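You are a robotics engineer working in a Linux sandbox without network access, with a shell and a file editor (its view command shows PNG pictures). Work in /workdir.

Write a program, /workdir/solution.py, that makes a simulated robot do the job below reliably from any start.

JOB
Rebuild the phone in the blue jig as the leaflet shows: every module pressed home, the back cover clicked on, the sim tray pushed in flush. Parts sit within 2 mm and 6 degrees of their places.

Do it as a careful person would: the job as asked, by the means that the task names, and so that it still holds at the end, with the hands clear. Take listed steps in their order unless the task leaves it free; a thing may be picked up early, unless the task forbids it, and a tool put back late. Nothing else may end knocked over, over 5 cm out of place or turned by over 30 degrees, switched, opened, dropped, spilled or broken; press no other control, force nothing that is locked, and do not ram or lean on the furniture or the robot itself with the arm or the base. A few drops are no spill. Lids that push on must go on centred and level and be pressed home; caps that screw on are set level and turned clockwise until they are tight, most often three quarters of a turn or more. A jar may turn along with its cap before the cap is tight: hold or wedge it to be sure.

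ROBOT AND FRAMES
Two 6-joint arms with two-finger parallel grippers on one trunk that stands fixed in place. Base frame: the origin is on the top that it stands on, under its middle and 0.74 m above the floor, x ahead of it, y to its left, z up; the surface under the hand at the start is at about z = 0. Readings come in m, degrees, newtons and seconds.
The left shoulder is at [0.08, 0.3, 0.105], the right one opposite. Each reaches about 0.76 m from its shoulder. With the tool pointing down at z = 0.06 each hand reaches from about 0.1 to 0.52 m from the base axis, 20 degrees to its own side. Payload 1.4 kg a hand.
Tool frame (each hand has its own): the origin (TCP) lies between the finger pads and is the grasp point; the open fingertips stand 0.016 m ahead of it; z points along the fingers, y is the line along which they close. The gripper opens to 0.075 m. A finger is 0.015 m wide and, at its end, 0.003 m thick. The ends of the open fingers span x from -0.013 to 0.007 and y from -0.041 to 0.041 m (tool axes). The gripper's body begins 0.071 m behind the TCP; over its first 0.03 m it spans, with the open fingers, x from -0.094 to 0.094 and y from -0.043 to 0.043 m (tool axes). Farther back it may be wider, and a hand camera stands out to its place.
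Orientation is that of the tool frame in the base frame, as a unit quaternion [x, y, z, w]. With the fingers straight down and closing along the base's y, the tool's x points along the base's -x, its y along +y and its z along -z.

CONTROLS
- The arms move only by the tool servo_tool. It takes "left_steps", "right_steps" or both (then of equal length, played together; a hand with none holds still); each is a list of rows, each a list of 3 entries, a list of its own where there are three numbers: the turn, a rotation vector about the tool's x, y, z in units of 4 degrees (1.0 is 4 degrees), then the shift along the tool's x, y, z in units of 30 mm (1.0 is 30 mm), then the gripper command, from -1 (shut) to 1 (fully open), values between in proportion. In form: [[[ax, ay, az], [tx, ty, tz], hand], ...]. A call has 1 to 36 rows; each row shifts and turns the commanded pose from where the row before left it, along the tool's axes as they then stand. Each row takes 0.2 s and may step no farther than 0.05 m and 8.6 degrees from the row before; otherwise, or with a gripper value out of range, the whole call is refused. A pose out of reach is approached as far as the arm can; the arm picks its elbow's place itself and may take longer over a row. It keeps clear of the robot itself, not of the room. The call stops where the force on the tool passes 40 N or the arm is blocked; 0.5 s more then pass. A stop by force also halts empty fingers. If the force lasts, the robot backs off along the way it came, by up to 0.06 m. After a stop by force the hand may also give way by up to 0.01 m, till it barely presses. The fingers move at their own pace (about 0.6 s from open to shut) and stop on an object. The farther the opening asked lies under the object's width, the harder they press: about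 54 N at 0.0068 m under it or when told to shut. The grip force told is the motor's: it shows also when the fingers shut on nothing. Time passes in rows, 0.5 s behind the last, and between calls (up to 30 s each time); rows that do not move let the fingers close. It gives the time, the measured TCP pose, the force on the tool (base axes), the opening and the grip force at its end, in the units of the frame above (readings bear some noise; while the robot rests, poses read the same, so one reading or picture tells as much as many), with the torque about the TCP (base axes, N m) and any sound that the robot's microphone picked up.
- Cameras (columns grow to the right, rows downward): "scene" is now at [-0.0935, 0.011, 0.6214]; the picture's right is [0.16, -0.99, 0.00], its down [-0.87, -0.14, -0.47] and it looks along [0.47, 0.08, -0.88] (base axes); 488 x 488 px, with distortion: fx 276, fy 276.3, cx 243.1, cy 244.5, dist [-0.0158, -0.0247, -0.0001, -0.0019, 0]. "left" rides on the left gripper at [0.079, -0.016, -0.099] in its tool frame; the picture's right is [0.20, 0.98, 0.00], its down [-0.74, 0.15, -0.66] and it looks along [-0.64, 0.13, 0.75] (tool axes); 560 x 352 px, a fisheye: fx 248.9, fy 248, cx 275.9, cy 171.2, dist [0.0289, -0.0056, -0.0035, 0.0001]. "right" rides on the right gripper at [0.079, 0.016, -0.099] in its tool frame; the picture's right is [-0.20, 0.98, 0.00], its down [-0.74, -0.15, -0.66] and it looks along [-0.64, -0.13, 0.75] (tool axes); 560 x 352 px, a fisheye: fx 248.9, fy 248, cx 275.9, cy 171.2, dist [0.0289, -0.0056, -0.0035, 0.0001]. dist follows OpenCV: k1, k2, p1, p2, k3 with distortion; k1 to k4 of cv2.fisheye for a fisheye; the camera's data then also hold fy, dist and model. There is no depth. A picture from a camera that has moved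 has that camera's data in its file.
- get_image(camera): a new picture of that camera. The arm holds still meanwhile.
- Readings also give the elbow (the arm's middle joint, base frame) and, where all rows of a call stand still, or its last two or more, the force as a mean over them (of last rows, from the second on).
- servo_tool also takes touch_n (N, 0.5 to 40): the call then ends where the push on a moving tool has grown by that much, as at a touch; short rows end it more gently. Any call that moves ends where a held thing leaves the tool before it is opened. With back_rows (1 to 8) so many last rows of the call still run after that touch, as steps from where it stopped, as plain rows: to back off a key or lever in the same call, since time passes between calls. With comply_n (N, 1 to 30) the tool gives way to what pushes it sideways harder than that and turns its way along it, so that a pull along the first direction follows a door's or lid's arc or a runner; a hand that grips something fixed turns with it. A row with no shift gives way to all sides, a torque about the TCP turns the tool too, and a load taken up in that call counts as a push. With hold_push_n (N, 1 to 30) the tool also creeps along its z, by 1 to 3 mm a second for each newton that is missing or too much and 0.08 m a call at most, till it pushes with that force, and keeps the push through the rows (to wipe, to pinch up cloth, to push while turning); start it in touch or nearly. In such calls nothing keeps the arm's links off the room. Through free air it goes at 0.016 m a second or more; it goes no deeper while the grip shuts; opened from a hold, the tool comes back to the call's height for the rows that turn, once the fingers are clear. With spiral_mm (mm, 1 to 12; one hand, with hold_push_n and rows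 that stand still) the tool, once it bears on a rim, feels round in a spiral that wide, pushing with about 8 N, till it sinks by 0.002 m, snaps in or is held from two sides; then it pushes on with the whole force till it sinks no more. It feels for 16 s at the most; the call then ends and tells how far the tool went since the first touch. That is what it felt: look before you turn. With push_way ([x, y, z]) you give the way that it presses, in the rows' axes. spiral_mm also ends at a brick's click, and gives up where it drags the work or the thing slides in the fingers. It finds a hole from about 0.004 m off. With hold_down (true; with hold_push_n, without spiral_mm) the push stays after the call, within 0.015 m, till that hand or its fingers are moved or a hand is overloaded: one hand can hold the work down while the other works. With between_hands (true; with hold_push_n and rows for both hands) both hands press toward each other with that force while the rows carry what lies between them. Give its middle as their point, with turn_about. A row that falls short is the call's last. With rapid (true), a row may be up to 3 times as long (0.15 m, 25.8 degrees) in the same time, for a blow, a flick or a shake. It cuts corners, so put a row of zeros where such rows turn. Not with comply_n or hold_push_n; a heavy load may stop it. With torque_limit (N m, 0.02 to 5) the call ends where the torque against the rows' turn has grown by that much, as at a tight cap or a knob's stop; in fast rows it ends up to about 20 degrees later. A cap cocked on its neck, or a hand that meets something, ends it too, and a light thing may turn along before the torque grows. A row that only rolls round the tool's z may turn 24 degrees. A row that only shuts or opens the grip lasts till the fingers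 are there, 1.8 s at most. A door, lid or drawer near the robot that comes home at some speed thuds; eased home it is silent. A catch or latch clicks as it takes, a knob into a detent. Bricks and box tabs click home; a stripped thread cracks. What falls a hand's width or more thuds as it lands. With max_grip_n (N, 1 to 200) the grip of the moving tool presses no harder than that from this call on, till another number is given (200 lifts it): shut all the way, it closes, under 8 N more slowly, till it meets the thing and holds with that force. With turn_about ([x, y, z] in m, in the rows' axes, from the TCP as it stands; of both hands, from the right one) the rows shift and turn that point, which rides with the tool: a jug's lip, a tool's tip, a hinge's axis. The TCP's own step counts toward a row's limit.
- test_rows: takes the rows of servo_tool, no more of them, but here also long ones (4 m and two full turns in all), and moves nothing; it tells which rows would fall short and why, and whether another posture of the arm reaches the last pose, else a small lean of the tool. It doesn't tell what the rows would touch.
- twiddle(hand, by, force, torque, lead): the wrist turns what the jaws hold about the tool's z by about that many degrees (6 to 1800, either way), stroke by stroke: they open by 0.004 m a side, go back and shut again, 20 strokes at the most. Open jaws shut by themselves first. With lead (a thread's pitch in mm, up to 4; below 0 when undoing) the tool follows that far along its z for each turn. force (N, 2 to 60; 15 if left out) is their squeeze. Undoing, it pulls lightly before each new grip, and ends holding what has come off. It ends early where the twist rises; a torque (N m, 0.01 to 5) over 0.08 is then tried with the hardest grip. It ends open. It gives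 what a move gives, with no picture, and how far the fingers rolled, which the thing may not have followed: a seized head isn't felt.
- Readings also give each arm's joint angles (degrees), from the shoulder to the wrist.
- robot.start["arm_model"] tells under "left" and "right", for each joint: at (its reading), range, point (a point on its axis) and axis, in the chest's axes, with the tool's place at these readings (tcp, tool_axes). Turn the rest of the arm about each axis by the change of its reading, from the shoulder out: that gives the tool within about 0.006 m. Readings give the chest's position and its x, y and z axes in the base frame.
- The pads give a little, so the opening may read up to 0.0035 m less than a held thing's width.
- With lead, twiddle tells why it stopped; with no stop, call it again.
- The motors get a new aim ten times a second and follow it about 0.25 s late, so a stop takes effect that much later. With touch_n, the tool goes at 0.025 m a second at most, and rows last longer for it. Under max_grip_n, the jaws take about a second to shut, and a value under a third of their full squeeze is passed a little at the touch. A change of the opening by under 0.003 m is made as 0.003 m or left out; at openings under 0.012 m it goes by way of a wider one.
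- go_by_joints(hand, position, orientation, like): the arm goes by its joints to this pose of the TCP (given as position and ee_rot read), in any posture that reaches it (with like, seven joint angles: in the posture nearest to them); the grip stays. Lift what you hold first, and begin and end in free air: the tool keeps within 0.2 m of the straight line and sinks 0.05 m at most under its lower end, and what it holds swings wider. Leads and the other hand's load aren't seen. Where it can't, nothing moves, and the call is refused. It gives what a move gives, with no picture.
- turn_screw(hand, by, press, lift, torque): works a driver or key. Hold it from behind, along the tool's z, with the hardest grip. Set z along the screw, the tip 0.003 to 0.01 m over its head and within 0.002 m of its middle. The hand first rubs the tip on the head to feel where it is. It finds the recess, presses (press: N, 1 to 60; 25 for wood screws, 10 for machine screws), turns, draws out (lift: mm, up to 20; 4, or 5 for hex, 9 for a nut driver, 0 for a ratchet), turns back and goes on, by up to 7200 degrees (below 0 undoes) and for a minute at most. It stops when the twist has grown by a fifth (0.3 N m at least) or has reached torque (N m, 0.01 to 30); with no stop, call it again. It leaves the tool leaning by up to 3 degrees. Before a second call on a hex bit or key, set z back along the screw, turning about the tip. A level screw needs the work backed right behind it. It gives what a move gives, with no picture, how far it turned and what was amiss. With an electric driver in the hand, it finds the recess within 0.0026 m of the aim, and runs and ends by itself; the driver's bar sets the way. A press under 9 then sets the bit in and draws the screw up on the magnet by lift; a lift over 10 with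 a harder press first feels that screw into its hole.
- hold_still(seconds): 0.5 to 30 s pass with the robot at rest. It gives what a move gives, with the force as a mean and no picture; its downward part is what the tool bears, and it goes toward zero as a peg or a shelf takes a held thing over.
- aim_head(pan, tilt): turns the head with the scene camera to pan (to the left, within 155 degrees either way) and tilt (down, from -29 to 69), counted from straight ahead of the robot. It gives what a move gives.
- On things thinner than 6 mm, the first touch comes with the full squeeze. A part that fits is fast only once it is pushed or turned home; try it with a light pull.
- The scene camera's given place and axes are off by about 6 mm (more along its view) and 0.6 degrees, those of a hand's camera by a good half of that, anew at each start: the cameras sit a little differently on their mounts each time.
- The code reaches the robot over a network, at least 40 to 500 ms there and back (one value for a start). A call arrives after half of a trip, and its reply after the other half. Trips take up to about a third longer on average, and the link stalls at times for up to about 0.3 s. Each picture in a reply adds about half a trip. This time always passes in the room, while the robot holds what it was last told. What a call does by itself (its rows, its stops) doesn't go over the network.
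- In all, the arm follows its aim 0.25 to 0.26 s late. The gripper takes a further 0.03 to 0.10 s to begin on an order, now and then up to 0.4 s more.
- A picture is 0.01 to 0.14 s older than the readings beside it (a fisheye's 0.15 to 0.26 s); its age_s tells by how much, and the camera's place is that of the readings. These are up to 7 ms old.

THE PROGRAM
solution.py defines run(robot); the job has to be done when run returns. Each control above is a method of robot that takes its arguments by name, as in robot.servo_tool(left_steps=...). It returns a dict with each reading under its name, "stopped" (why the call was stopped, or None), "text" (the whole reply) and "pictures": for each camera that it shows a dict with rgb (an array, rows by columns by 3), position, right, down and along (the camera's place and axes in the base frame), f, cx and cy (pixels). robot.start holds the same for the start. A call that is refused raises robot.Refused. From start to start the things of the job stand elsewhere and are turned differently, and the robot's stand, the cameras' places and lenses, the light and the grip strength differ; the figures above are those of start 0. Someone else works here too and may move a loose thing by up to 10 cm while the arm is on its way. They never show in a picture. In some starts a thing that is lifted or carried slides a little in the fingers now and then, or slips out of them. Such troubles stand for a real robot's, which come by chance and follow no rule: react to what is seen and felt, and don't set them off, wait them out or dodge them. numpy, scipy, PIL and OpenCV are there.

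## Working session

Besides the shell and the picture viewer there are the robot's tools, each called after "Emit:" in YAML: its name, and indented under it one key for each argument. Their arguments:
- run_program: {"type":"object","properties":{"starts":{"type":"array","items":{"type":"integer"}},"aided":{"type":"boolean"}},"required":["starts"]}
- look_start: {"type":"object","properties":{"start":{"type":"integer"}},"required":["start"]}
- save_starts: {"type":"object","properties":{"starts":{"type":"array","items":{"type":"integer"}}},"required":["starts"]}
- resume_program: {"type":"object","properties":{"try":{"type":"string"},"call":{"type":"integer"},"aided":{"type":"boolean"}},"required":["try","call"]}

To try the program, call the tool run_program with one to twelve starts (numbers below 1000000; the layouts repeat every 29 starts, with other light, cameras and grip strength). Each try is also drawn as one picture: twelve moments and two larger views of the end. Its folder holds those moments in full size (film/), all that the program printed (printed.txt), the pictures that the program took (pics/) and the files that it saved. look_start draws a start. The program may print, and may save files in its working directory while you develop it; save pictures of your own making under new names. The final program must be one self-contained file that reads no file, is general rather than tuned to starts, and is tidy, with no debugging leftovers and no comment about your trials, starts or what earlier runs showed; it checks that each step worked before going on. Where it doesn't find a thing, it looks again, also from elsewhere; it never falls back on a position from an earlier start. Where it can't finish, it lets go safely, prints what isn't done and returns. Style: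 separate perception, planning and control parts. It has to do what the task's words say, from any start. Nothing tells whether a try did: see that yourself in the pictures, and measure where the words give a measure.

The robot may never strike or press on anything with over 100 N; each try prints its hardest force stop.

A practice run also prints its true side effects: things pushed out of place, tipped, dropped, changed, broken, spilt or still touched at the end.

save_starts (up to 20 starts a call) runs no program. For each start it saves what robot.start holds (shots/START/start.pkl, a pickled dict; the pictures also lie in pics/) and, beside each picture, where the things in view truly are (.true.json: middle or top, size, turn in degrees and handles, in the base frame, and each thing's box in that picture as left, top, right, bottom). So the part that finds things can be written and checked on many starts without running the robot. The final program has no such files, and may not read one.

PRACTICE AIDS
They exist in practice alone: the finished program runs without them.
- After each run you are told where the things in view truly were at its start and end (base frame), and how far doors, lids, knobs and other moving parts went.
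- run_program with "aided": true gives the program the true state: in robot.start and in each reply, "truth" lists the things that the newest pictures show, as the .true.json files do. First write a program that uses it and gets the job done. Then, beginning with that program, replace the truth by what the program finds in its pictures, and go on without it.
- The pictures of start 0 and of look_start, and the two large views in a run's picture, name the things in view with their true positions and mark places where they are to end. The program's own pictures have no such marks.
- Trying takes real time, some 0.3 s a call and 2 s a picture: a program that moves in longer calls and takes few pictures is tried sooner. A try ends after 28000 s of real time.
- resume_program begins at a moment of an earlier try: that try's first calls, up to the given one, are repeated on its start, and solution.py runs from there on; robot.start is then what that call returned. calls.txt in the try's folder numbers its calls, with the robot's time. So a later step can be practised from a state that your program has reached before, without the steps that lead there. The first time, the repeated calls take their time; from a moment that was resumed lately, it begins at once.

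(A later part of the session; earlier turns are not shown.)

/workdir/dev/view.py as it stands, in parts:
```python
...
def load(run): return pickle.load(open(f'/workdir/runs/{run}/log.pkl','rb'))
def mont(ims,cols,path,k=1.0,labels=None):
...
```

```bash
cd /workdir && cat dev/core.py dev/view.py dev/jigm.py dev/calib.py dev/ex0.py; cat solution.py | tail -n 80
```

```text
import sys,os,glob,time
sys.path.insert(0,'/workdir/dev')
from view import *
import numpy as np
np.set_printoptions(suppress=True,linewidth=200,precision=2)
for f in sorted(glob.glob('/workdir/src/*.py')): exec(compile(open(f).read(),f,'exec'))
def campose(pic):
    T=np.eye(4); R=np.c_[pic['right'],pic['down'],pic['along']]
    T[:3,:3]=Rotation.from_matrix(R).as_matrix(); T[:3,3]=np.array(pic['position'])*1000
    return T
def ortho(lens,img,T,xr,yr,z,k=8):
    # T: cam<-body ; picture with +X up and +Y left
    X,Y=np.meshgrid(np.arange(xr[1],xr[0],-1/k),np.arange(yr[1],yr[0],-1/k),indexing='ij')
    uv=lens.project(carry(T,np.stack([X,Y,np.full_like(X,z)],-1))).astype(np.float32)
    return cv2.remap(img,uv[...,0],uv[...,1],cv2.INTER_CUBIC)
def grid(im,xr,yr,k,step=10,alpha=0.35):
    im=np.ascontiguousarray(np.clip(im,0,255).astype(np.uint8)); o=im.copy()
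    for x in range(int(np.ceil(xr[0]/step))*step,int(xr[1])+1,step):
        r=int(round((xr[1]-x)*k)); cv2.line(o,(0,r),(im.shape[1],r),(255,255,0),1); cv2.putText(im,str(x),(2,r-2),0,0.45,(255,0,0),1)
    for y in range(int(np.ceil(yr[0]/step))*step,int(yr[1])+1,step):
        c=int(round((yr[1]-y)*k)); cv2.line(o,(c,0),(c,im.shape[0]),(255,255,0),1); cv2.putText(im,str(y),(c+2,im.shape[0]-4),0,0.45,(255,0,0),1)
    return cv2.addWeighted(im,1-alpha,o,alpha,0)
import pickle,sys,cv2,numpy as np
def load(run): return pickle.load(open(f'/workdir/runs/{run}/log.pkl','rb'))
def mont(ims,cols,path,k=1.0,labels=None):
    out=[]
    for i,im in enumerate(ims):
        im=np.ascontiguousarray(im[...,::-1]) if im.ndim==3 else cv2.cvtColor(im,cv2.COLOR_GRAY2BGR)
        if k!=1: im=cv2.resize(im,None,fx=k,fy=k,interpolation=cv2.INTER_CUBIC if k>1 else cv2.INTER_AREA)
        if labels is not None: cv2.putText(im,str(labels[i]),(4,16),0,0.55,(0,255,255),2)
        out.append(im)
    H=max(o.shape[0] for o in out); W=max(o.shape[1] for o in out)
    out=[cv2.copyMakeBorder(o,0,H-o.shape[0],0,W-o.shape[1],cv2.BORDER_CONSTANT) for o in out]
    while len(out)%cols: out.append(np.zeros_like(out[0]))
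    cv2.imwrite(path,np.vstack([np.hstack(out[i:i+cols]) for i in range(0,len(out),cols)]))
from core import *
JP=dict(bx=82,by=182,bz=6,sx=34,sy=84,sd=6.5,sz=7.2,px=48,py=144,pz=21.5,
 cx0=30.2,cx1=36,cy=52,cw=14,cz=26,ey0=66.2,ey1=72,ew=32,ez=26,
 fr=6,fz=27.5,deck=28,rim_o=1.4,rim_i=2.6,rimz=30,
 w=0.8,y1=46.4,y2=13.3,y3=-34.5,y4=-48,xb=17,xm=13,xs=0,h1=29.3,h2=29.3,h3=29.8,h4=29.5,h5=29.5,hc=29.8,
 a0=10.8,a1=26,ay0=48,ay1=62, b0=-4.5,b1=9,by0=48,by1=61.5, c0=-25.5,c1=-6.5,cy0=48.5,cy1=60.5,
 ty=28,tw=16.5,tz0=24.5,tz1=26.8)
def jig(p):
    g=type('P',(),p); S=[box(0,0,g.bx,g.by,0,g.bz,'blue'),box(0,0,g.px,g.py,g.bz,g.pz,'pad')]
    for a in (1,-1):
        S.append(span(-g.ew/2,g.ew/2,a*g.ey0,a*g.ey1,g.bz,g.ez,'blue'))
        for b in (1,-1):
            S.append(disc(a*g.sx,b*g.sy,g.sd,g.bz,g.sz,'screw'))
            S.append(span(a*g.cx0,a*g.cx1,b*g.cy-g.cw/2,b*g.cy+g.cw/2,g.bz,g.cz,'blue'))
    S.append(box(0,0,60,132,22,g.fz,'case',g.fr))
    o=rounded(60-2*g.rim_o,132-2*g.rim_o,g.fr-g.rim_o,3); i=rounded(60-2*g.rim_i,132-2*g.rim_i,g.fr-g.rim_i,3)
    S.append(prism(i,26,g.deck,'deck')); S+=ring(o,i,26,g.rimz,'rib')
    w=g.w; e=27.5
    def rx(x0,x1,y,h): S.append(span(x0,x1,y-w/2,y+w/2,26,h,'rib'))
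    def ry(x,y0,y1,h): S.append(span(x-w/2,x+w/2,y0,y1,26,h,'rib'))
    rx(-e,e,g.y1,g.h1); rx(-e,e,g.y2,g.h2); rx(-e,g.xb,g.y3,g.h3); ry(g.xb,g.y3,g.y2,g.h3)
    rx(-e,g.xm,g.y4,g.h4); ry(g.xm,g.y4,g.y3,g.h5); ry(g.xs,g.y4,g.y3,g.h5)
    for x0,x1,y0,y1 in ((g.a0,g.a1,g.ay0,g.ay1),(g.b0,g.b1,g.by0,g.by1),(g.c0,g.c1,g.cy0,g.cy1)):
        rx(x0,x1,y0,g.hc); rx(x0,x1,y1,g.hc); ry(x0,y0,y1,g.hc); ry(x1,y0,y1,g.hc)
    S.append(span(-30.03,-29,g.ty-g.tw/2,g.ty+g.tw/2,g.tz0,g.tz1,'slot'))
    return S
def fingers(opening,grow_=2.5):
    out=[]
    for s in (1,-1):
        o=opening/2
        pts=[(x,s*(o+y),z) for z,xs,ys in ((16+grow_,(-5-grow_,3+grow_),(-grow_,3+grow_)),(-60,(-20-grow_,20+grow_),(-grow_,28+grow_))) for x in xs for y in ys]
        out.append(Solid(pts,'finger'))
    return out
def toolpose(st,h):
    T=np.eye(4); T[:3,:3]=Rotation.from_quat(st[h+'_ee_rot']).as_matrix(); T[:3,3]=np.array(st[h+'_position'])*1000
    return T
def show(lens,img,bodies,focus,m=8):
    w=window_of(lens,focus,m); s=Comparison(lens,img,bodies,w)
    return np.vstack([s.seen,s.model,128+2*s.error*s.valid[...,None]]).clip(0,255).astype(np.uint8)
from jigm import *
import multiprocessing as mp, copy
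cv2.setNumThreads(1)
Lens.FINE=3
def same(a,b): return a.points.shape==b.points.shape and np.allclose(a.points,b.points)
def view_system(args):
    # returns normal equations over [dims, lens(4), pose(6)]
    vi=args; v=G['views'][vi]; lens=v['lens']; img=v['img']; S=G['S']
    b=Body(S,v['pose'],(3,3,3,2,2,2),G['pivot']); others=v['others']
    bodies=[b]+others
    fit_bodies(lens,img,bodies,2,focus=[b] if G['focus'] is None else [Body(G['focus'],b.pose)])
    w=window_of(lens,[b] if G['focus'] is None else [Body(G['focus'],b.pose)],5)
    st=Comparison(lens,img,bodies,w); cmap=dict(zip(st.drawing.keys,st.colours)); gain=np.median(st.colours/st.drawing.colours,0)
    def paint(Sx,ww):
        d=Drawing(lens,[Body(Sx,b.pose)]+others,ww)
        return soften(d.paint(np.array([cmap.get(k,c*gain) for k,c in zip(d.keys,d.colours)])),0.7)
    cols=[]; V=st.valid
    for (Sp,Sm,ch) in G['pert']:
        Jd=np.zeros_like(st.seen)
        if ch:
            ww=window_of(lens,[Body(ch,b.pose)],3)
            ww=tuple(slice(max(a.start,c.start),min(a.stop,c.stop)) for a,c in zip(ww,w))
            if min(a.stop-a.start for a in ww)>2:
                loc=tuple(slice(a.start-c.start,a.stop-c.start) for a,c in zip(ww,w))
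                Jd[loc]=(paint(Sp,ww)-paint(Sm,ww))/(2*G['d'])*st.light[loc]
        cols.append(Jd[V])
    near,owner=st.drawing.foremost(3); mine=(owner==0)[V]
    pts=lens.pixel_rays[w][V]/np.maximum(near[V],1e-3)[:,None]
    uv=(lens.project(pts)-lens.centre); r2=((uv/lens.focal)**2).sum(1,keepdims=True)
    fl=np.concatenate([np.stack([uv/lens.focal[0],np.tile([1.,0],(len(uv),1)),np.tile([0,1.],(len(uv),1)),uv*r2*0.01],-1),image_flow(lens,b,pts)],-1)
    Jp=-(st.slope[V]@fl)*mine[:,None,None]
    Jall=np.concatenate([np.stack(cols,-1),Jp],-1); W=st.weight[V]/4
    Jw=(Jall*W[:,None,None]).reshape(-1,Jall.shape[-1])
    H=Jw.T@Jall.reshape(-1,Jall.shape[-1]); g=Jw.T@st.error[V].ravel()
    return H,g,b.pose,b.match
G={}
def calibrate(build,P,names,views,iters=3,pivot=(0,0,0),sig=0.5,lensfree=False,focus=None,d=0.15,over=1.3):
    P=dict(P)
    for it in range(iters):
        t=time.time(); S=build(P); pert=[]
        for n in names:
            Sp=build({**P,n:P[n]+d}); Sm=build({**P,n:P[n]-d})
            pert.append((Sp,Sm,[x for a,c in zip(Sp,Sm) if not same(a,c) for x in (a,c)]))
        G.update(views=views,S=S,pert=pert,pivot=pivot,d=d,focus=focus)
        with mp.Pool(2) as pool: res=pool.map(view_system,range(len(views)))
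        nd=len(names); lenses=list({id(v['lens']):v['lens'] for v in views}.values()); N=nd+4*len(lenses)+6*len(views)
        H=np.zeros((N,N)); g=np.zeros(N)
        for i,(h,gg,T,m) in enumerate(res):
            li=[id(x) for x in lenses].index(id(views[i]['lens']))
            ix=np.r_[np.arange(nd),nd+4*li+np.arange(4),nd+4*len(lenses)+6*i+np.arange(6)]
            H[np.ix_(ix,ix)]+=h; g[ix]+=gg
        pr=np.r_[np.full(nd,1/sig**2),np.full(4*len(lenses),1e-1 if lensfree else 1e9),np.full(6*len(views),1.)]
        C=np.linalg.inv(H+np.diag(pr)); dx=over*C@g; sd=np.sqrt(np.diag(C))
        for k,n in enumerate(names): P[n]=round(float(P[n]+np.clip(dx[k],-0.7,0.7)),2)
        for i,v in enumerate(views):
            s=dx[nd+4*len(lenses)+6*i:][:6]; v['pose']=res[i][2]@pose(pivot)@pose(s[:3],s[3:])@inverse(pose(pivot))
        if lensfree:
            for li,l in enumerate(lenses):
                s=dx[nd+4*li:][:4]
                new=Lens(dict(f=l.focal[0]+s[0],fy=l.focal[1]+s[0],cx=l.centre[0]+s[1],cy=l.centre[1]+s[2],dist=l.dist+[0.01*s[3],0,0,0],model='fisheye',rgb=np.zeros((l.height,l.width))))
                l.__dict__.update(new.__dict__); print('  lens',l.focal,l.centre,'%.4f'%l.dist[0],sd[nd+4*li:][:4])
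        print('it',it,'match %.3f'%np.mean([r[3] for r in res]),'maxstep %.2f'%np.abs(dx[:nd]).max(),'%.0fs'%(time.time()-t),flush=True)
    print(', '.join(f'{n}={P[n]}'+('' if sd[k]<0.08 else '(%.1f)'%sd[k]) for k,n in enumerate(names)))
    return P
import numpy as np, pickle, time, os
from scipy.spatial.transform import Rotation as Ro
np.set_printoptions(suppress=True,linewidth=200)
def down(yaw=0,pitch=0,roll=0):
    return Ro.from_euler('z',yaw,degrees=True)*Ro.from_euler('y',180-pitch,degrees=True)*Ro.from_euler('x',roll,degrees=True)
class A:
    def __init__(s,robot): s.r=robot; s.last=robot.start; s.log=[]; s.out=open("moves.txt","w"); s.g={'left':1,'right':1}
    def pose(s,h): return np.array(s.last[h+'_position']),Ro.from_quat(s.last[h+'_ee_rot'])
    def rows(s,h,p,R,step=0.03):
        p0,R0=s.pose(h); p=np.array(p,float)
        rv=(R0.inv()*R).as_rotvec()
        n=int(max(1,np.ceil(np.linalg.norm(p-p0)/step),np.ceil(np.degrees(np.linalg.norm(rv))/7)))
        rows=[]
        for i in range(n):
            Ri=R0*Ro.from_rotvec(rv*i/n)
            rows.append([list(np.degrees(rv)/n/4),list(Ri.inv().apply((p-p0)/n)/0.03),s.g[h]])
        return rows
    def go(s,h,p,R,g=None,step=0.03,still=2,**k):
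        if g is not None: s.g[h]=g
        p0,_=s.pose(h)
        rows=s.rows(h,p,R,step)+[[[0,0,0],[0,0,0],s.g[h]]]*still
        t=time.time()
        s.last=s.r.servo_tool(**{h+'_steps':rows},**k)
        q,Q=s.pose(h)
        extra=[l for l in s.last['text'].split('\n') if not any(l.startswith(x) for x in ('clock','left_','right_','chest','head','left joints','right joints'))]
        s.out.write(" ".join(map(str,(h,"goal",np.round(p,4),"err",np.round((q-p)*1000,1),s.last["stopped"],s.last[h+"_force"],extra)))+"\n"); s.out.flush()
        if 0: print(h,"goal",np.round(p,4),'cmd',np.round((p-p0)*1000,1),'err',np.round((q-p)*1000,1),np.round(np.degrees((Q*R.inv()).as_rotvec()),2),s.last['stopped'],s.last[h+'_force'],'op',s.last[h+'_opening'],s.last['clock'],'rt %.1f'%(time.time()-t),extra)
    def pic(s,h,tag=''):
        t=time.time()
        r=s.r.get_image(camera=h)
        s.log.append(dict(h=h,tag=tag,pic=r['pictures'][h],st={k:v for k,v in s.last.items() if k not in ('pictures',)},truth=r.get('truth')))

    def save(s): pickle.dump(dict(log=s.log,start={k:v for k,v in s.r.start.items()}),open('log.pkl','wb'))
import numpy as np, pickle, time, os
from scipy.spatial.transform import Rotation as Ro
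np.set_printoptions(suppress=True,linewidth=200)
def down(yaw=0,pitch=0,roll=0):
    return Ro.from_euler('z',yaw,degrees=True)*Ro.from_euler('y',180-pitch,degrees=True)*Ro.from_euler('x',roll,degrees=True)
class A:
    def __init__(s,robot): s.r=robot; s.last=robot.start; s.log=[]; s.out=open("moves.txt","w"); s.g={'left':1,'right':1}
    def pose(s,h): return np.array(s.last[h+'_position']),Ro.from_quat(s.last[h+'_ee_rot'])
    def rows(s,h,p,R,step=0.03):
        p0,R0=s.pose(h); p=np.array(p,float)
        rv=(R0.inv()*R).as_rotvec()
        n=int(max(1,np.ceil(np.linalg.norm(p-p0)/step),np.ceil(np.degrees(np.linalg.norm(rv))/7)))
        rows=[]
        for i in range(n):
            Ri=R0*Ro.from_rotvec(rv*i/n)
            rows.append([list(np.degrees(rv)/n/4),list(Ri.inv().apply((p-p0)/n)/0.03),s.g[h]])
        return rows
    def go(s,h,p,R,g=None,step=0.03,still=2,**k):
        if g is not None: s.g[h]=g
        p0,_=s.pose(h)
        rows=s.rows(h,p,R,step)+[[[0,0,0],[0,0,0],s.g[h]]]*still
        t=time.time()
        s.last=s.r.servo_tool(**{h+'_steps':rows},**k)
        q,Q=s.pose(h)
        extra=[l for l in s.last['text'].split('\n') if not any(l.startswith(x) for x in ('clock','left_','right_','chest','head','left joints','right joints'))]
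        s.out.write(" ".join(map(str,(h,"goal",np.round(p,4),"err",np.round((q-p)*1000,1),s.last["stopped"],s.last[h+"_force"],extra)))+"\n"); s.out.flush()
        if 0: print(h,"goal",np.round(p,4),'cmd',np.round((p-p0)*1000,1),'err',np.round((q-p)*1000,1),np.round(np.degrees((Q*R.inv()).as_rotvec()),2),s.last['stopped'],s.last[h+'_force'],'op',s.last[h+'_opening'],s.last['clock'],'rt %.1f'%(time.time()-t),extra)
    def pic(s,h,tag=''):
        t=time.time()
        r=s.r.get_image(camera=h)
        s.log.append(dict(h=h,tag=tag,pic=r['pictures'][h],st={k:v for k,v in s.last.items() if k not in ('pictures',)},truth=r.get('truth')))

    def save(s): pickle.dump(dict(log=s.log,start={k:v for k,v in s.r.start.items()}),open('log.pkl','wb'))
def run(robot):
    a=A(robot)
    T={t['name']:t for t in robot.start['truth']}
    J=np.array([0.268,0.12,0]); C=np.array(T['back cover']['centre'])*[1,1,0]
    h='left'
    a.go(h,[0.33,0.2,0.10],down(0))
    for yaw,pitch,d in [(0,0,[0.04,0,0.055]),(0,0,[0.02,0.03,0.055]),(0,0,[0.02,-0.04,0.055]),(0,25,[0.05,0.0,0.06]),(0,40,[0.05,0.04,0.07]),(0,40,[0.05,-0.04,0.07]),(0,45,[-0.04,0.03,0.04]),(0,35,[-0.045,0.03,0.04]),(0,0,[0,0,0.07]),(-45,0,[0.03,-0.02,0.055]),(-90,0,[0,0.02,0.055]),(-90,0,[0,-0.06,0.055]),(-90,30,[0,-0.02,0.06]),(-90,30,[0,-0.1,0.06]),(-135,0,[-0.03,-0.02,0.055]),(-150,25,[-0.04,-0.02,0.06]),(-50,0,[0,0,0.07]),(60,0,[0.02,0.02,0.055]),(70,25,[0.02,0.02,0.06])]:
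        a.go(h,J+d,down(yaw,pitch)); a.pic(h,'jig')
    a.go(h,J+[0.02,0,0.06],down(0)); a.pic(h,'rep')
    for d in ([3,0,0],[-3,0,0],[0,3,0],[0,-3,0],[0,0,-8],[0,0,3],[1,0,0],[0,1,0],[-1,0,0],[0,-1,0],[0,0,20],[0,0,-20],[0,20,0],[0,-20,0]):
        p,R=a.pose(h); a.go(h,p+np.array(d)/1000,down(0)); a.pic(h,'rep')
    for yaw,pitch,d in [(0,0,[0.03,0,0.05]),(-40,0,[0.03,-0.02,0.04]),(-40,25,[0.0,0,0.04]),(-130,0,[-0.02,-0.02,0.05]),(-130,25,[-0.0,0.0,0.04])]:
        a.go(h,C+d,down(yaw,pitch)); a.pic(h,'cov')
    # fingers seen by the other hand
    a.go(h,[0.30,0.06,0.08],down(-90))
    a.go('right',[0.30,-0.1,0.08],down(90))
    a.go('right',[0.30,-0.03,0.09],down(90,20))
    for yaw,g in ((-90,1),(-90,-0.4),(-90,-1),(-135,0),(-45,0),(0,-1),(0,0.2)):
        a.go(h,[0.30,0.06,0.075],down(yaw),g=g,still=4); a.pic('right','fing'); a.pic('left','fing')
    a.go('right',[0.30,-0.2,0.1],down(0))
    a.go(h,[0.33,0.15,0.1],down(0),g=1)
    for y,z in ((0.22,0.19),(0.13,0.19),(0.2,0.13),(0.1,0.13)):
        a.go(h,[0.46,y,z],down(0,45)); a.pic(h,'leaf')
    a.go(h,[0.33,0.3,0.1],down(0))
    a.save()
```

View /workdir/start0/pics/000_scene.png

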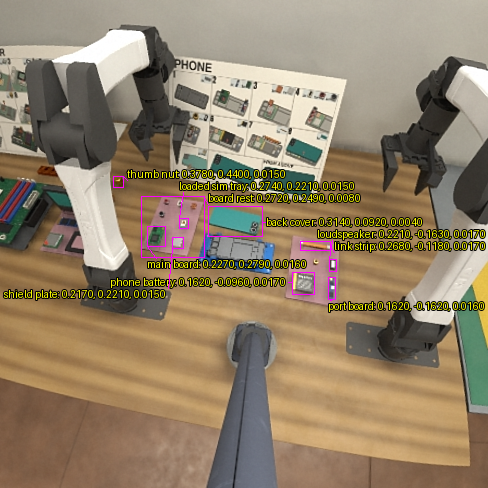

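```bash
cd /workdir/dev && cat t5.py partm.py && cat > t7.py <<'E'
from view import *
L=load('005_start17')['log']
ix=[0,3,4,6,7,10,12,34,35,36,37,38]
mont([L[i]['pic']['rgb'][::-1,::-1] for i in ix],3,'/tmp/a.png',labels=ix)
E
python t7.py
```

```text
from calib import *
JP2=dict(bx=83.9,by=181.2,bz=5.3,sx=34.4,sy=82.8,sd=5.7,sz=7.3,px=52,py=144.9,pz=21.8,
 cx0=30.5,cx1=36.2,cy=51.4,cw=14,cz=26.6,ey0=66.7,ey1=72.4,ew=32.4,ez=26.8,
 fr=5.2,fz=27.5,deck=28,rim_o=1.5,rim_i=2.4,rimz=30,fw=60,fl=132,
 clear=0.5,lead=1.0,y1=46.4,y2=12.4,h1=29.5,w1=1.0,
 lcx=18.6,lcy=55,lcz=26.3,scx=1.9,scy=55,scz=26.3,epx=-16.7,epy=55,epz=26.3,
 btx=-6,bty=-12,btz=26.3,mox=6,moy=-43,moz=26.3,spx=-14,spy=-43,spz=26.3,pox=0,poy=-56,poz=26.3,
 ty=29.2,tw=16.9,tz0=25,tz1=26.8)
def jig2(p):
    g=type('P',(),p); S=[box(0,0,g.bx,g.by,0,g.bz,'blue'),box(0,0,g.px,g.py,g.bz,g.pz,'pad')]
    for a in (1,-1):
        S.append(span(-g.ew/2,g.ew/2,a*g.ey0,a*g.ey1,g.bz,g.ez,'blue'))
        for b in (1,-1):
            S.append(disc(a*g.sx,b*g.sy,g.sd,g.bz,g.sz,'screw'))
            S.append(span(a*g.cx0,a*g.cx1,b*g.cy-g.cw/2,b*g.cy+g.cw/2,g.bz,g.cz,'blue'))
    S.append(box(0,0,g.fw,g.fl,22,g.fz,'case',g.fr))
    o=rounded(60-2*g.rim_o,132-2*g.rim_o,g.fr-g.rim_o,3); i=rounded(60-2*g.rim_i,132-2*g.rim_i,g.fr-g.rim_i,3)
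    S.append(prism(i,26,g.deck,'deck'))
    for n,sx,sy in (('bt',43,47),('po',54,11),('sp',26,12),('mo',12,12),('lc',13,13),('sc',12,12),('ep',17,10)):
        c=np.array([p[n+'x'],p[n+'y']]); z=p[n+'z']
        lo=rounded(sx+2*g.clear,sy+2*g.clear,0)+c; hi=rounded(sx+2*(g.clear+g.lead),sy+2*(g.clear+g.lead),0)+c
        S.append(Solid([(*q,z) for q in lo]+[(*q,g.deck+0.02) for q in hi],'rib','deck'))
    S+=ring(o,i,25,g.rimz,'rib')
    for y in (g.y1,g.y2): S.append(span(-27.6,27.6,y-g.w1/2,y+g.w1/2,27,g.h1,'rib'))
    S.append(span(-g.fw/2-0.03,-29,g.ty-g.tw/2,g.ty+g.tw/2,g.tz0,g.tz1,'slot'))
    return S
if __name__=='__main__':
    L=load('004_start1')['log']
    lens={h:Lens(L[0]['pic']) for h in ('left','right')}
    views=[]
    P,vs=pickle.load(open('jv2.pkl','rb'))
    for i,T in vs:
        l=L[i]; C=inverse(campose(l['pic']))
        views.append(dict(i=i,lens=lens[l['h']],img=l['pic']['rgb'].astype(np.float32),pose=T,others=[Body(fingers(75),C@toolpose(l['st'],l['h']),mask=True)]))
    P=calibrate(jig2,JP2,[n for n in JP2 if n not in ('fz','fl')],views,10,(0,0,28),lensfree=True)
    pickle.dump((P,[(v['i'],v['pose']) for v in views]),open('jv4.pkl','wb'))
    out=[]
    for v in views:
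        if v['i'] in (0,49,51):
            out.append(grid(ortho(v['lens'],(v['img']/255)**0.7*255,v['pose'],(-34,34),(-70,70),28,6),(-34,34),(-70,70),6,alpha=0.1))
            b=Body(jig2(P),v['pose']); w=(slice(0,352),slice(0,560)); s=Comparison(v['lens'],v['img'],[b]+v['others'],w)
            out.append(ortho(v['lens'],(s.model.clip(0,255)/255)**0.7*255,v['pose'],(-34,34),(-70,70),28,6).clip(0,255).astype(np.uint8))
    mont(out,2,'/tmp/a.png')
from calib import *
BP=dict(mz=4,mx=170,my=120,post=0.6,
 mb_x=-45,mb_y=30,mb_t=1.2,mb_cx=-10,mb_cy=0.3,mb_cl=23,mb_cw=19,mb_ch=2.6,mb_dl=12,mb_dw=12,mb_dh=2.8,mb_rx=15,mb_ry=8.3,mb_rl=14,mb_rw=10,mb_rh=2.6,mb_px=22,mb_py=-11,mb_pl=7,mb_pw=6,mb_ph=1.8,mb_l=54,mb_w=32,
 sh_x=-55,sh_y=-28,sh_l=26,sh_w=22,sh_h=2.8,sh_r=1.2, rs_x=60,rs_y=-40,rs_l=17,rs_w=13,rs_h=2.8,
 ep_x=60,ep_y=-2,ep_l=17,ep_w=10,ep_h=6,ep_gl=13,ep_gw=5,
 lc_x=18,lc_y=36,lc_l=13,lc_h=5.5,lc_d=11,lc_t=7.7,lc_g=6.5, sc_x=60,sc_y=36,sc_l=12,sc_h=5.5,sc_d=10.5,sc_t=7.7,sc_g=6,
 tr_x=2,tr_y=-28,tr_a=-16,tr_b=-13.5,tr_c=14,tr_w=15.5,tr_h=1.4,tr_cw=16,tr_ch=2,tr_c0=0,tr_s0=-9,tr_s1=7,tr_sw=11,tr_sh=1.7,tr_g0=-4,tr_g1=5.5,tr_gw=8)
MP=dict(mz=4,mx=170,my=120,post=0.6,
 bt_x=-46,bt_y=24,bt_l=43,bt_w=47,bt_h=5.8,bt_y0=18,bt_r=1,
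 po_x=-45,po_y=-42,po_l=54,po_w=11,po_t=1.2,po_px=22,po_py=2,po_pl=7,po_pw=6,po_ph=1.8,po_ax=12,po_al=6,po_aw=8,po_ah=3.2,po_uy=-1.5,po_ul=9,po_uw=7.5,po_uh=4.5,po_bx=-17,po_bl=12,po_bw=8,po_bh=3.2,
 sp_x=14,sp_y=-42,sp_l=26,sp_w=12,sp_h=6.8,sp_gl=18,sp_gw=8, mo_x=14,mo_y=-2,mo_d=12,mo_h=5.8,mo_g=7,
 st_x=60,st_y=4,st_l=76,st_w=8,st_z0=0,st_z1=3,st_pl=7.5,st_pw=8,st_p0=3,st_p1=5)
def parts_b(p):
    g=type('P',(),p); d={}
    d['mb']=[box(0,0,g.mb_l,g.mb_w,0,g.mb_t,'green'),box(g.mb_cx,g.mb_cy,g.mb_cl,g.mb_cw,1,g.mb_ch,'chip'),box(g.mb_cx,g.mb_cy,g.mb_dl,g.mb_dw,1,g.mb_ch+0.1,'die'),box(g.mb_rx,g.mb_ry,g.mb_rl,g.mb_rw,1,g.mb_rh,'chip'),box(g.mb_px,g.mb_py,g.mb_pl,g.mb_pw,1,g.mb_ph,'gold')]
    d['sh']=[box(0,0,g.sh_l,g.sh_w,0,g.sh_h,'steel',g.sh_r)]+[box(x,y,1.1,1.1,1,g.sh_h+0.03,'black') for x in (-8,0,8) for y in (-6,6)]
    d['rs']=[box(0,0,g.rs_l,g.rs_w,0,g.rs_h,'copper',g.sh_r)]+[box(x,0,1.1,1.1,1,g.rs_h+0.03,'black') for x in (-4,4)]
    d['ep']=[box(0,0,g.ep_l,g.ep_w,0,g.ep_h,'white',0.8),box(0,0,g.ep_gl,g.ep_gw,1,g.ep_h+0.1,'chip')]
    d['lc']=[box(0,0,g.lc_l,g.lc_l,0,g.lc_h,'steel'),disc(0,0,g.lc_d,1,g.lc_t,'black'),disc(0,0,g.lc_g,1,g.lc_t+0.1,'glass')]
    d['sc']=[box(0,0,g.sc_l,g.sc_l,0,g.sc_h,'steel'),disc(0,0,g.sc_d,1,g.sc_t,'red'),disc(0,0,g.sc_g,1,g.sc_t+0.1,'glass')]
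    d['tr']=[span(g.tr_b,g.tr_c,-g.tr_w/2,g.tr_w/2,0,g.tr_h,'steel'),span(g.tr_a,g.tr_b,-g.tr_cw/2,g.tr_cw/2,g.tr_c0,g.tr_ch,'teal'),span(g.tr_s0,g.tr_s1,-g.tr_sw/2,g.tr_sw/2,0.5,g.tr_h+0.1,'white'),span(g.tr_g0,g.tr_g1,-g.tr_gw/2,g.tr_gw/2,0.5,g.tr_h+0.15,'gold')]
    return d
def parts_m(p):
    g=type('P',(),p); d={}
    d['bt']=[span(-g.bt_l/2,g.bt_l/2,-g.bt_w/2,g.bt_y0,0,g.bt_h,'chip'),span(-g.bt_l/2,g.bt_l/2,g.bt_y0,g.bt_w/2,0,g.bt_h,'yellow')]
    d['po']=[box(0,0,g.po_l,g.po_w,0,g.po_t,'navy'),box(g.po_px,g.po_py,g.po_pl,g.po_pw,0.5,g.po_ph,'gold'),box(g.po_ax,0,g.po_al,g.po_aw,0.5,g.po_ah,'chip'),box(0,g.po_uy,g.po_ul,g.po_uw,0.5,g.po_uh,'steel'),box(g.po_bx,0,g.po_bl,g.po_bw,0.5,g.po_bh,'chip')]
    d['sp']=[box(0,0,g.sp_l,g.sp_w,0,g.sp_h,'black',1),box(0,0,g.sp_gl,g.sp_gw,1,g.sp_h+0.1,'steel')]
    d['mo']=[disc(0,0,g.mo_d,0,g.mo_h,'gold'),disc(0,0,g.mo_g,1,g.mo_h+0.1,'chip')]
    d['st']=[box(0,0,g.st_w,g.st_l,g.st_z0,g.st_z1,'orange')]+[box(0,s*(g.st_l-g.st_pl)/2,g.st_pw,g.st_pl,g.st_z1,g.st_p1,'steel') for s in (1,-1)]
    return d
def rest(p):
    S=[box(0,0,p['mx'],p['my'],0,p['mz'],'pink')]
    for n,sol in (parts_b(p) if 'mb_x' in p else parts_m(p)).items():
        pts=np.vstack([s.points for s in sol]); sz=np.round(np.ptp(pts,axis=0)); x,y=p[n+'_x'],p[n+'_y']
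        S.append(box(x,y,p.get(n+'_a',0)*0+sz[0]*0.6+p.get(n+'_dpx',0),sz[1]*0.6+p.get(n+'_dpy',0),p['mz'],14,'post')); S+=moved(sol,flat_pose(x,y,14))
    return S
if __name__=='__main__':
    L=load('004_start1')['log']; lens=Lens(L[0]['pic']); res={}
    for tag,P in (('brd',BP),('mod',MP)):
        P=dict(P)
        for n in [k[:2] for k in P if k.endswith('_x')]: P[n+'_dpx']=0; P[n+'_dpy']=0
        views=[]
        for i,T in pickle.load(open('rv.pkl','rb')):
            l=L[i]; C=inverse(campose(l['pic']))
            if l['tag']==tag: views.append(dict(i=i,lens=lens,img=l['pic']['rgb'].astype(np.float32),pose=T,others=[Body(fingers(75),C@toolpose(l['st'],l['h']),mask=True)]))
        P=calibrate(rest,P,[n for n in P if n not in ('post','mx','my','mb_dh','tr_x','tr_sh','bt_r','st_p0')],views,7,(0,0,14))
        res[tag]=(P,[(v['i'],v['pose']) for v in views])
    pickle.dump(res,open('rv2.pkl','wb'))
```

View /tmp/a.png

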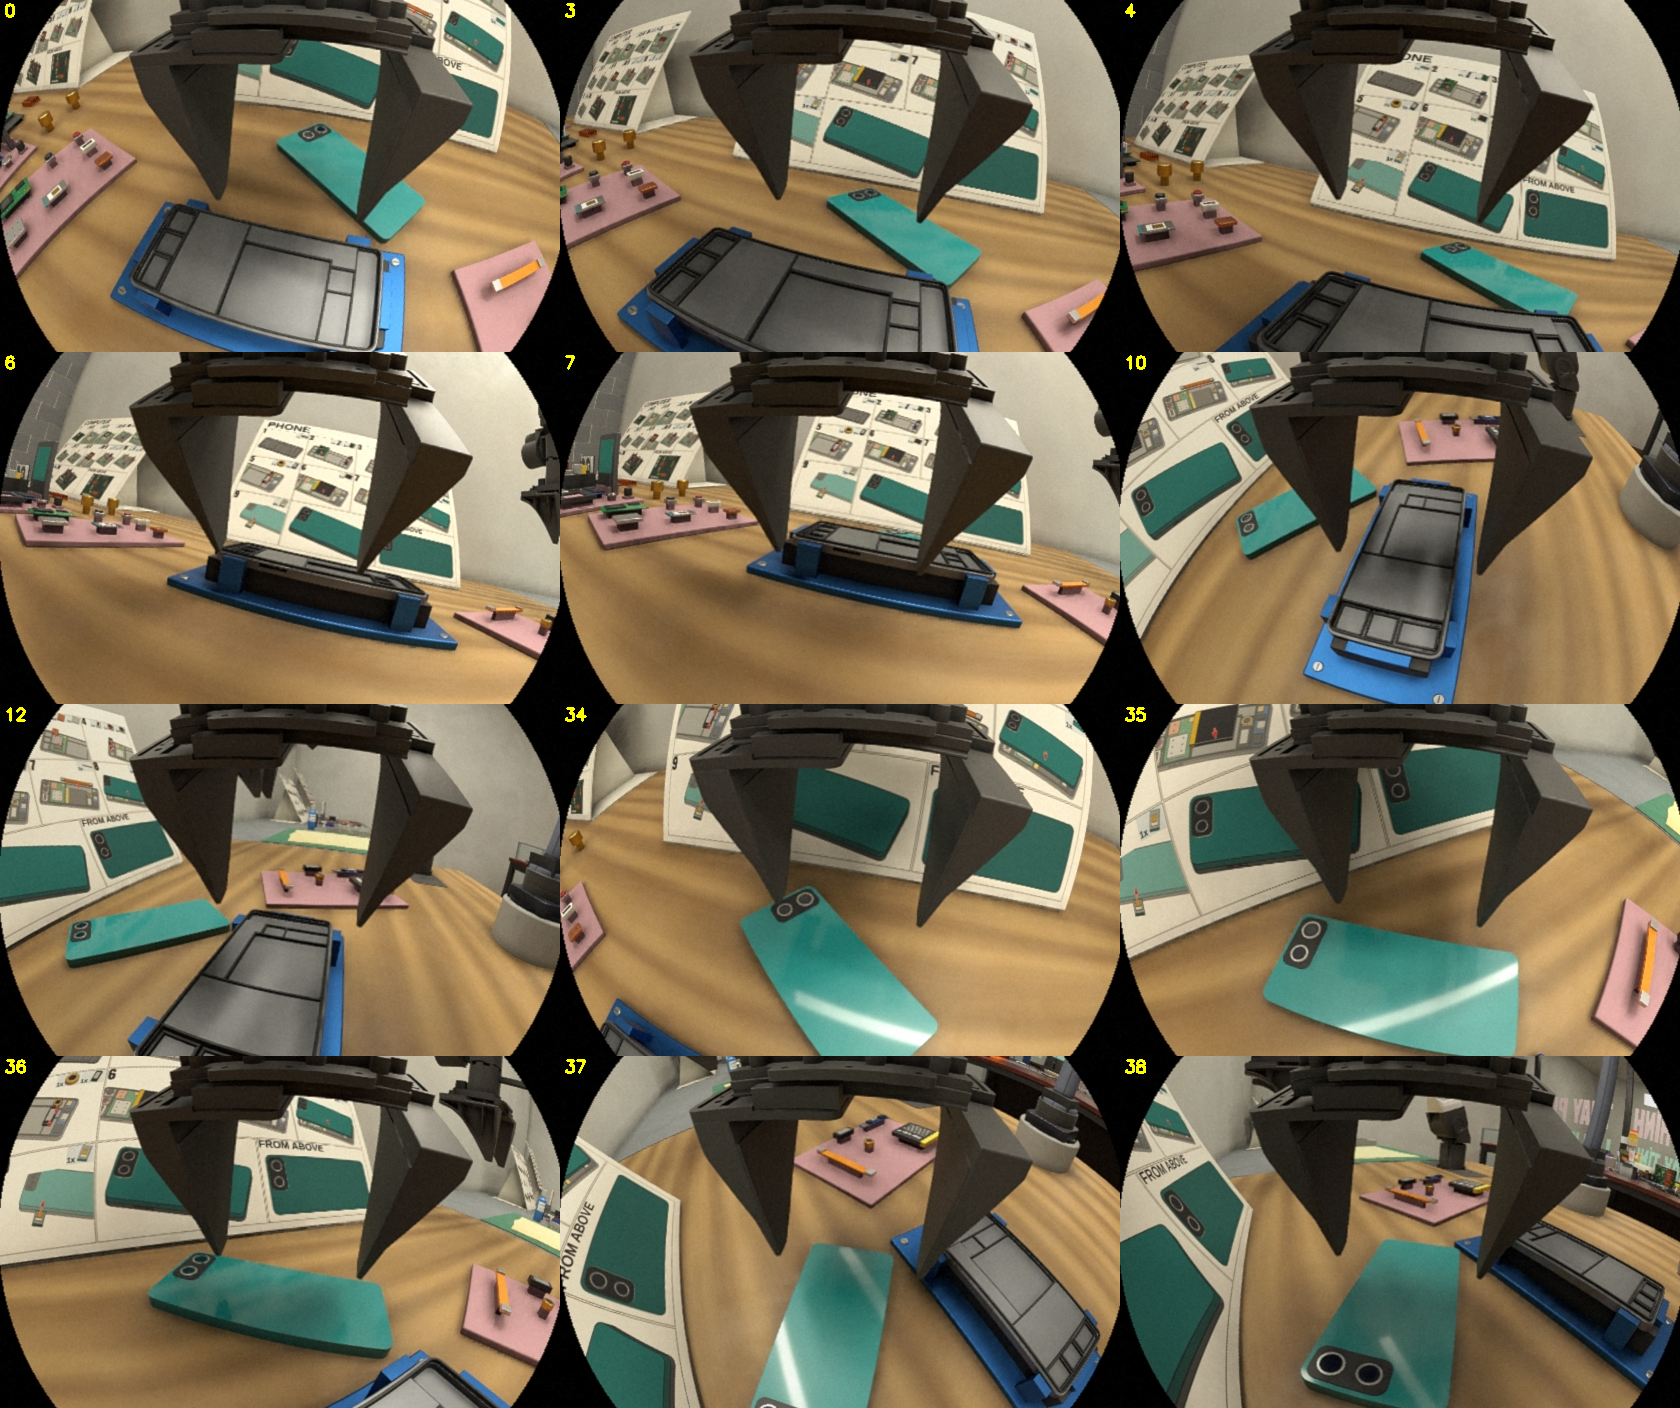

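```bash
cd /workdir/dev && cat t2.py t3.py && cat > t8.py <<'E'
from t5 import *
D=load('005_start17'); L=D['log']
print(D['start']['arm_model']['left'])
for t in D['start']['truth']: print(t)
P,vs=pickle.load(open('jv4.pkl','rb')); print(P)
E
OMP_NUM_THREADS=1 python t8.py; cat partm.out | tail -n 12
```

```text
from jigm import *
L=load('004_start1')['log']
lens=Lens(L[0]['pic']); J=flat_pose(318,20); S=jig(JP)
views=[];out=[]
for i,l in enumerate(L):
    if l['tag']!='jig' or i in (1,2,3,9,10,11): continue
    p=l['pic']; C=inverse(campose(p)); img=p['rgb'].astype(np.float32); t=time.time()
    b=Body(S,C@J,(15,15,8,4,4,4),(0,0,28)); f=Body(fingers(75),C@toolpose(l['st'],l['h']),mask=True)
    m=[align_body(lens,img,[b,f],b,r,k) for r,k in ((60,3),(16,2),(6,1))]; t1=time.time()
    fit_bodies(lens,img,[b,f],6)
    print(i,np.array(m),twist_of(campose(p)@b.pose),'%.2f'%b.match,'%.1f %.1f'%(t1-t,time.time()-t1))
    views.append((i,b.pose))
pickle.dump(views,open('jv.pkl','wb'))
from calib import *
L=load('004_start1')['log']
lens={h:Lens(L[0]['pic']) for h in ('left','right')}
views=[]
for i,T in pickle.load(open('jv.pkl','rb')):
    if i in (5,6,8,14): continue
    l=L[i]; C=inverse(campose(l['pic']))
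    views.append(dict(i=i,lens=lens[l['h']],img=l['pic']['rgb'].astype(np.float32),pose=T,others=[Body(fingers(75),C@toolpose(l['st'],l['h']),mask=True)]))
P=calibrate(jig,JP,[n for n in JP if n not in ('fz',)],views,5,(0,0,28))
pickle.dump((P,[(v['i'],v['pose']) for v in views]),open('jv2.pkl','wb'))
{'at': [0.36, 26.05, 0.0, 72.79, 83.05, 89.78, 0.34], 'range': [[-148.0, 173.0], [-88.0, 118.0], [0.0, 0.0], [2.0, 175.0], [-88.0, 88.0], [2.0, 178.0], [-118.0, 118.0]], 'point': [[0.06, 0.3, -0.0409], [0.08, 0.2998, 0.0], [0.08, 0.2998, 0.0], [0.1959, 0.2991, 0.2372], [0.4472, 0.2975, 0.2589], [0.4843, 0.2973, 0.1836], [0.4436, 0.2975, 0.1496]], 'axis': [[0.0, 0.0, -1.0], [0.0063, 1.0, 0.0], [0.0, 0.0, 0.0], [0.0063, 1.0, 0.0], [0.0063, 1.0, 0.0], [0.9994, -0.0063, -0.0328], [0.0329, 0.0037, 0.9995]], 'slides': [False, False, False, False, False, False, False], 'tcp': [0.3954, 0.297, 0.0202], 'tool_axes': [[-0.9995, 0.0003, 0.0329], [0.0002, 1.0, -0.0037], [-0.0329, -0.0037, -0.9995]]}
{'name': 'earpiece', 'centre': [0.338, 0.333, 0.017], 'size': [0.01, 0.017, 0.006], 'yaw': -106.0, 'tilt': 0, 'foot_top_z': [0.014, 0.02]}
{'name': 'phone battery', 'centre': [0.192, -0.087, 0.017], 'size': [0.047, 0.043, 0.006], 'yaw': -70.0, 'tilt': 0, 'foot_top_z': [0.014, 0.02]}
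{'name': 'loaded sim tray', 'centre': [0.275, 0.324, 0.015], 'size': [0.016, 0.03, 0.002], 'yaw': -106.0, 'tilt': 0, 'foot_top_z': [0.014, 0.016]}
{'name': 'main board', 'centre': [0.246, 0.393, 0.016], 'size': [0.032, 0.054, 0.003], 'yaw': -106.0, 'tilt': 0, 'foot_top_z': [0.014, 0.017]}
{'name': 'shield plate', 'centre': [0.22, 0.34, 0.015], 'size': [0.022, 0.026, 0.003], 'yaw': -106.0, 'tilt': 0, 'foot_top_z': [0.014, 0.017]}
{'name': 'radio shield', 'centre': [0.328, 0.296, 0.015], 'size': [0.013, 0.017, 0.003], 'yaw': -106.0, 'tilt': 0, 'foot_top_z': [0.014, 0.017]}
{'name': 'large camera', 'centre': [0.308, 0.381, 0.018], 'size': [0.013, 0.013, 0.008], 'yaw': -106.0, 'tilt': 0, 'foot_top_z': [0.014, 0.022]}
{'name': 'small camera', 'centre': [0.349, 0.369, 0.018], 'size': [0.012, 0.012, 0.008], 'yaw': -106.0, 'tilt': 0, 'foot_top_z': [0.014, 0.022]}
{'name': 'port board', 'centre': [0.215, -0.149, 0.016], 'size': [0.011, 0.054, 0.005], 'yaw': -70.0, 'tilt': 0, 'foot_top_z': [0.014, 0.019]}
{'name': 'loudspeaker', 'centre': [0.27, -0.129, 0.017], 'size': [0.012, 0.026, 0.007], 'yaw': -70.0, 'tilt': 0, 'foot_top_z': [0.014, 0.021]}
{'name': 'link strip', 'centre': [0.298, -0.071, 0.017], 'size': [0.076, 0.008, 0.005], 'yaw': -70.0, 'tilt': 0, 'foot_top_z': [0.014, 0.019]}
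{'name': 'back cover', 'centre': [0.381, 0.077, 0.004], 'size': [0.132, 0.06, 0.008], 'yaw': -129.0, 'tilt': 0, 'foot_top_z': [0.0, 0.008]}
{'name': 'board rest', 'centre': [0.281, 0.351, 0.008], 'size': [0.12, 0.17, 0.016], 'yaw': -106.0, 'tilt': 0, 'foot_top_z': [0.0, 0.016]}
{'name': 'thumb nut', 'centre': [0.368, 0.49, 0.015], 'size': [0.022, 0.022, 0.03], 'yaw': 90.0, 'tilt': 0, 'foot_top_z': [0.0, 0.03]}
{'name': 'thumb nut', 'centre': [0.428, 0.49, 0.015], 'size': [0.022, 0.022, 0.03], 'yaw': 90.0, 'tilt': 0, 'foot_top_z': [0.0, 0.03]}
{'name': 'open phone frame', 'centre': [0.268, 0.12, 0.026], 'size': [0.132, 0.06, 0.008], 'yaw': -90.0, 'tilt': 0, 'foot_top_z': [0.022, 0.03]}
{'bx': 83.97, 'by': 180.85, 'bz': 5.07, 'sx': 34.36, 'sy': 82.73, 'sd': 5.68, 'sz': 6.93, 'px': 52.22, 'py': 145.11, 'pz': 21.4, 'cx0': 30.61, 'cx1': 36.29, 'cy': 51.35, 'cw': 14.03, 'cz': 26.35, 'ey0': 66.8, 'ey1': 72.49, 'ew': 32.35, 'ez': 26.46, 'fr': 5.24, 'fz': 27.5, 'deck': 27.64, 'rim_o': 1.4, 'rim_i': 2.44, 'rimz': 29.54, 'fw': 60.09, 'fl': 132, 'clear': 0.38, 'lead': 1.14, 'y1': 46.46, 'y2': 12.2, 'h1': 28.87, 'w1': 1.23, 'lcx': 18.68, 'lcy': 55.17, 'lcz': 25.26, 'scx': 1.99, 'scy': 55.15, 'scz': 25.31, 'epx': -16.69, 'epy': 55.13, 'epz': 25.35, 'btx': -5.7, 'bty': -12.29, 'btz': 25.25, 'mox': 6.31, 'moy': -44.14, 'moz': 25.29, 'spx': -14.11, 'spy': -44.32, 'spz': 24.72, 'pox': 0.35, 'poy': -56.38, 'poz': 26.03, 'ty': 29.07, 'tw': 16.87, 'tz0': 24.88, 'tz1': 26.68}
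it 4 match 0.866 maxstep 1.14 7s
it 5 match 0.867 maxstep 1.05 7s
it 6 match 0.868 maxstep 0.98 7s
mz=5.49, mb_x=-45.09, mb_y=30.0, mb_t=1.62, mb_cx=-10.03, mb_cy=-0.11, mb_cl=22.98, mb_cw=19.07, mb_ch=3.69, mb_dl=12.15, mb_dw=12.28, mb_rx=14.99, mb_ry=7.93, mb_rl=13.73, mb_rw=9.84, mb_rh=3.56, mb_px=22.33, mb_py=-11.21, mb_pl=6.59, mb_pw=6.05, mb_ph=1.88, mb_l=53.7, mb_w=32.2, sh_x=-55.04, sh_y=-28.3, sh_l=26.12, sh_w=22.1, sh_h=3.07, sh_r=1.5, rs_x=60.12, rs_y=-40.17, rs_l=16.8, rs_w=12.89, rs_h=2.73, ep_x=60.27, ep_y=-2.16, ep_l=17.11, ep_w=9.93, ep_h=5.96, ep_gl=12.83, ep_gw=4.82, lc_x=18.05, lc_y=35.92, lc_l=12.53, lc_h=5.21, lc_d=10.86, lc_t=7.89, lc_g=6.69(0.1), sc_x=60.32, sc_y=36.03, sc_l=11.5, sc_h=5.05, sc_d=10.14, sc_t=7.81, sc_g=5.75, tr_y=-28.3, tr_a=-15.09, tr_b=-12.59, tr_c=15.11, tr_w=16.2, tr_h=1.46, tr_cw=15.99(0.1), tr_ch=1.72, tr_c0=-0.02, tr_s0=-8.01, tr_s1=7.84, tr_sw=10.96, tr_g0=-2.77, tr_g1=6.33, tr_gw=7.71, mb_dpx=4.9(0.2), mb_dpy=4.27(0.1), sh_dpx=1.62(0.1), sh_dpy=1.5(0.1), rs_dpx=0.15(0.1), rs_dpy=0.44(0.1), ep_dpx=1.17(0.1), ep_dpy=1.25, lc_dpx=0.97(0.1), lc_dpy=0.53(0.1), sc_dpx=0.5(0.1), sc_dpy=0.74(0.1), tr_dpx=1.76(0.1), tr_dpy=1.9(0.1)
it 0 match 0.777 maxstep 1.69 5s
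it 1 match 0.859 maxstep 1.70 4s
it 2 match 0.874 maxstep 1.62 4s
it 3 match 0.878 maxstep 1.53 4s
it 4 match 0.879 maxstep 1.42 4s
it 5 match 0.879 maxstep 1.20 4s
it 6 match 0.881 maxstep 0.79 4s
mz=5.36, bt_x=-46.19, bt_y=24.31, bt_l=42.48, bt_w=47.21, bt_h=5.96, bt_y0=17.43, po_x=-45.17, po_y=-42.21, po_l=53.68, po_w=11.58, po_t=1.37, po_px=22.33, po_py=2.22, po_pl=7.69, po_pw=6.41, po_ph=2.46, po_ax=11.04, po_al=5.96, po_aw=7.89, po_ah=4.33, po_uy=-1.53, po_ul=8.42, po_uw=7.41, po_uh=4.22, po_bx=-17.14, po_bl=11.9, po_bw=7.96, po_bh=4.36, sp_x=14.17, sp_y=-42.2, sp_l=25.68, sp_w=11.9, sp_h=6.42, sp_gl=18.31, sp_gw=8.32, mo_x=14.14, mo_y=-1.92, mo_d=11.32, mo_h=5.71, mo_g=6.96, st_x=60.39, st_y=4.05, st_l=76.03, st_w=8.43, st_z0=-0.15, st_z1=2.24, st_pl=7.66, st_pw=7.89, st_p1=4.57, bt_dpx=2.12(0.5), bt_dpy=4.9(0.3), po_dpx=2.21(0.2), po_dpy=0.65, sp_dpx=2.23(0.1), sp_dpy=0.49, mo_dpx=0.99(0.1), mo_dpy=0.88, st_dpx=0.58, st_dpy=1.77(0.1)
```

```bash
cd /workdir && cat > dev/t9.py <<'E'
import json,glob
for s in range(20):
    f=glob.glob(f'/workdir/shots/{s}/**/*scene*.true.json',recursive=True)
    d=json.load(open(f[0])); 
    if isinstance(d,dict): d=d.get('things',d)
    T={t['name']:t for t in d}
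    def q(n):
        if n not in T: return ' '*20
        t=T[n]; c=t.get('centre'); y=[v for k,v in t.items() if 'yaw' in k or 'turn' in k]
        return '(%4d,%4d,%5s)    '%(c[0]*1000,c[1]*1000,(y[0]+90+180)%360-180 if y else '')
    print('%2d'%s,q('open phone frame'),q('board rest'),q('module rest'),q('back cover'))
E
python dev/t9.py
```

```text
 0                      ( 272, 249,  0.0)                          ( 314,  92,174.0)    
 1                      ( 344, 253,  2.0)                          ( 416,  36,  1.0)    
 2                                                                ( 440, -28,149.0)    
 3                                                                ( 178, -81,  7.0)    
 4                                                                ( 392, -51,167.0)    
 5                      ( 316, 308,-18.0)                          ( 424,  22,176.0)    
 6                                                                ( 415, 139,  7.0)    
 7 ( 318, 120,  0.0)     ( 334, 342,-34.0)                          ( 443, 123,144.0)    
 8                                                                ( 126, -66,159.0)    
 9                      ( 292, 288, -9.0)                          ( 443, 152, 94.0)    
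10                                                                ( 424,  -8,177.0)    
11 ( 318, 120,  0.0)     ( 346, 276, -6.0)                          ( 436,  61,109.0)    
12                                                                ( 418,  81, 11.0)    
13                                                                ( 428,  81, 16.0)    
14                                                                ( 433, -39,-127.0)    
15                                                                ( 169,  37,-85.0)    
16                                                                ( 112, 115,-99.0)    
17 ( 268, 120,  0.0)     ( 281, 351,-16.0)                          ( 381,  77,-39.0)    
18                      ( 284, 254,  6.0)                          ( 163,  23,104.0)    
19                                                                ( 332, -31,121.0)    
```

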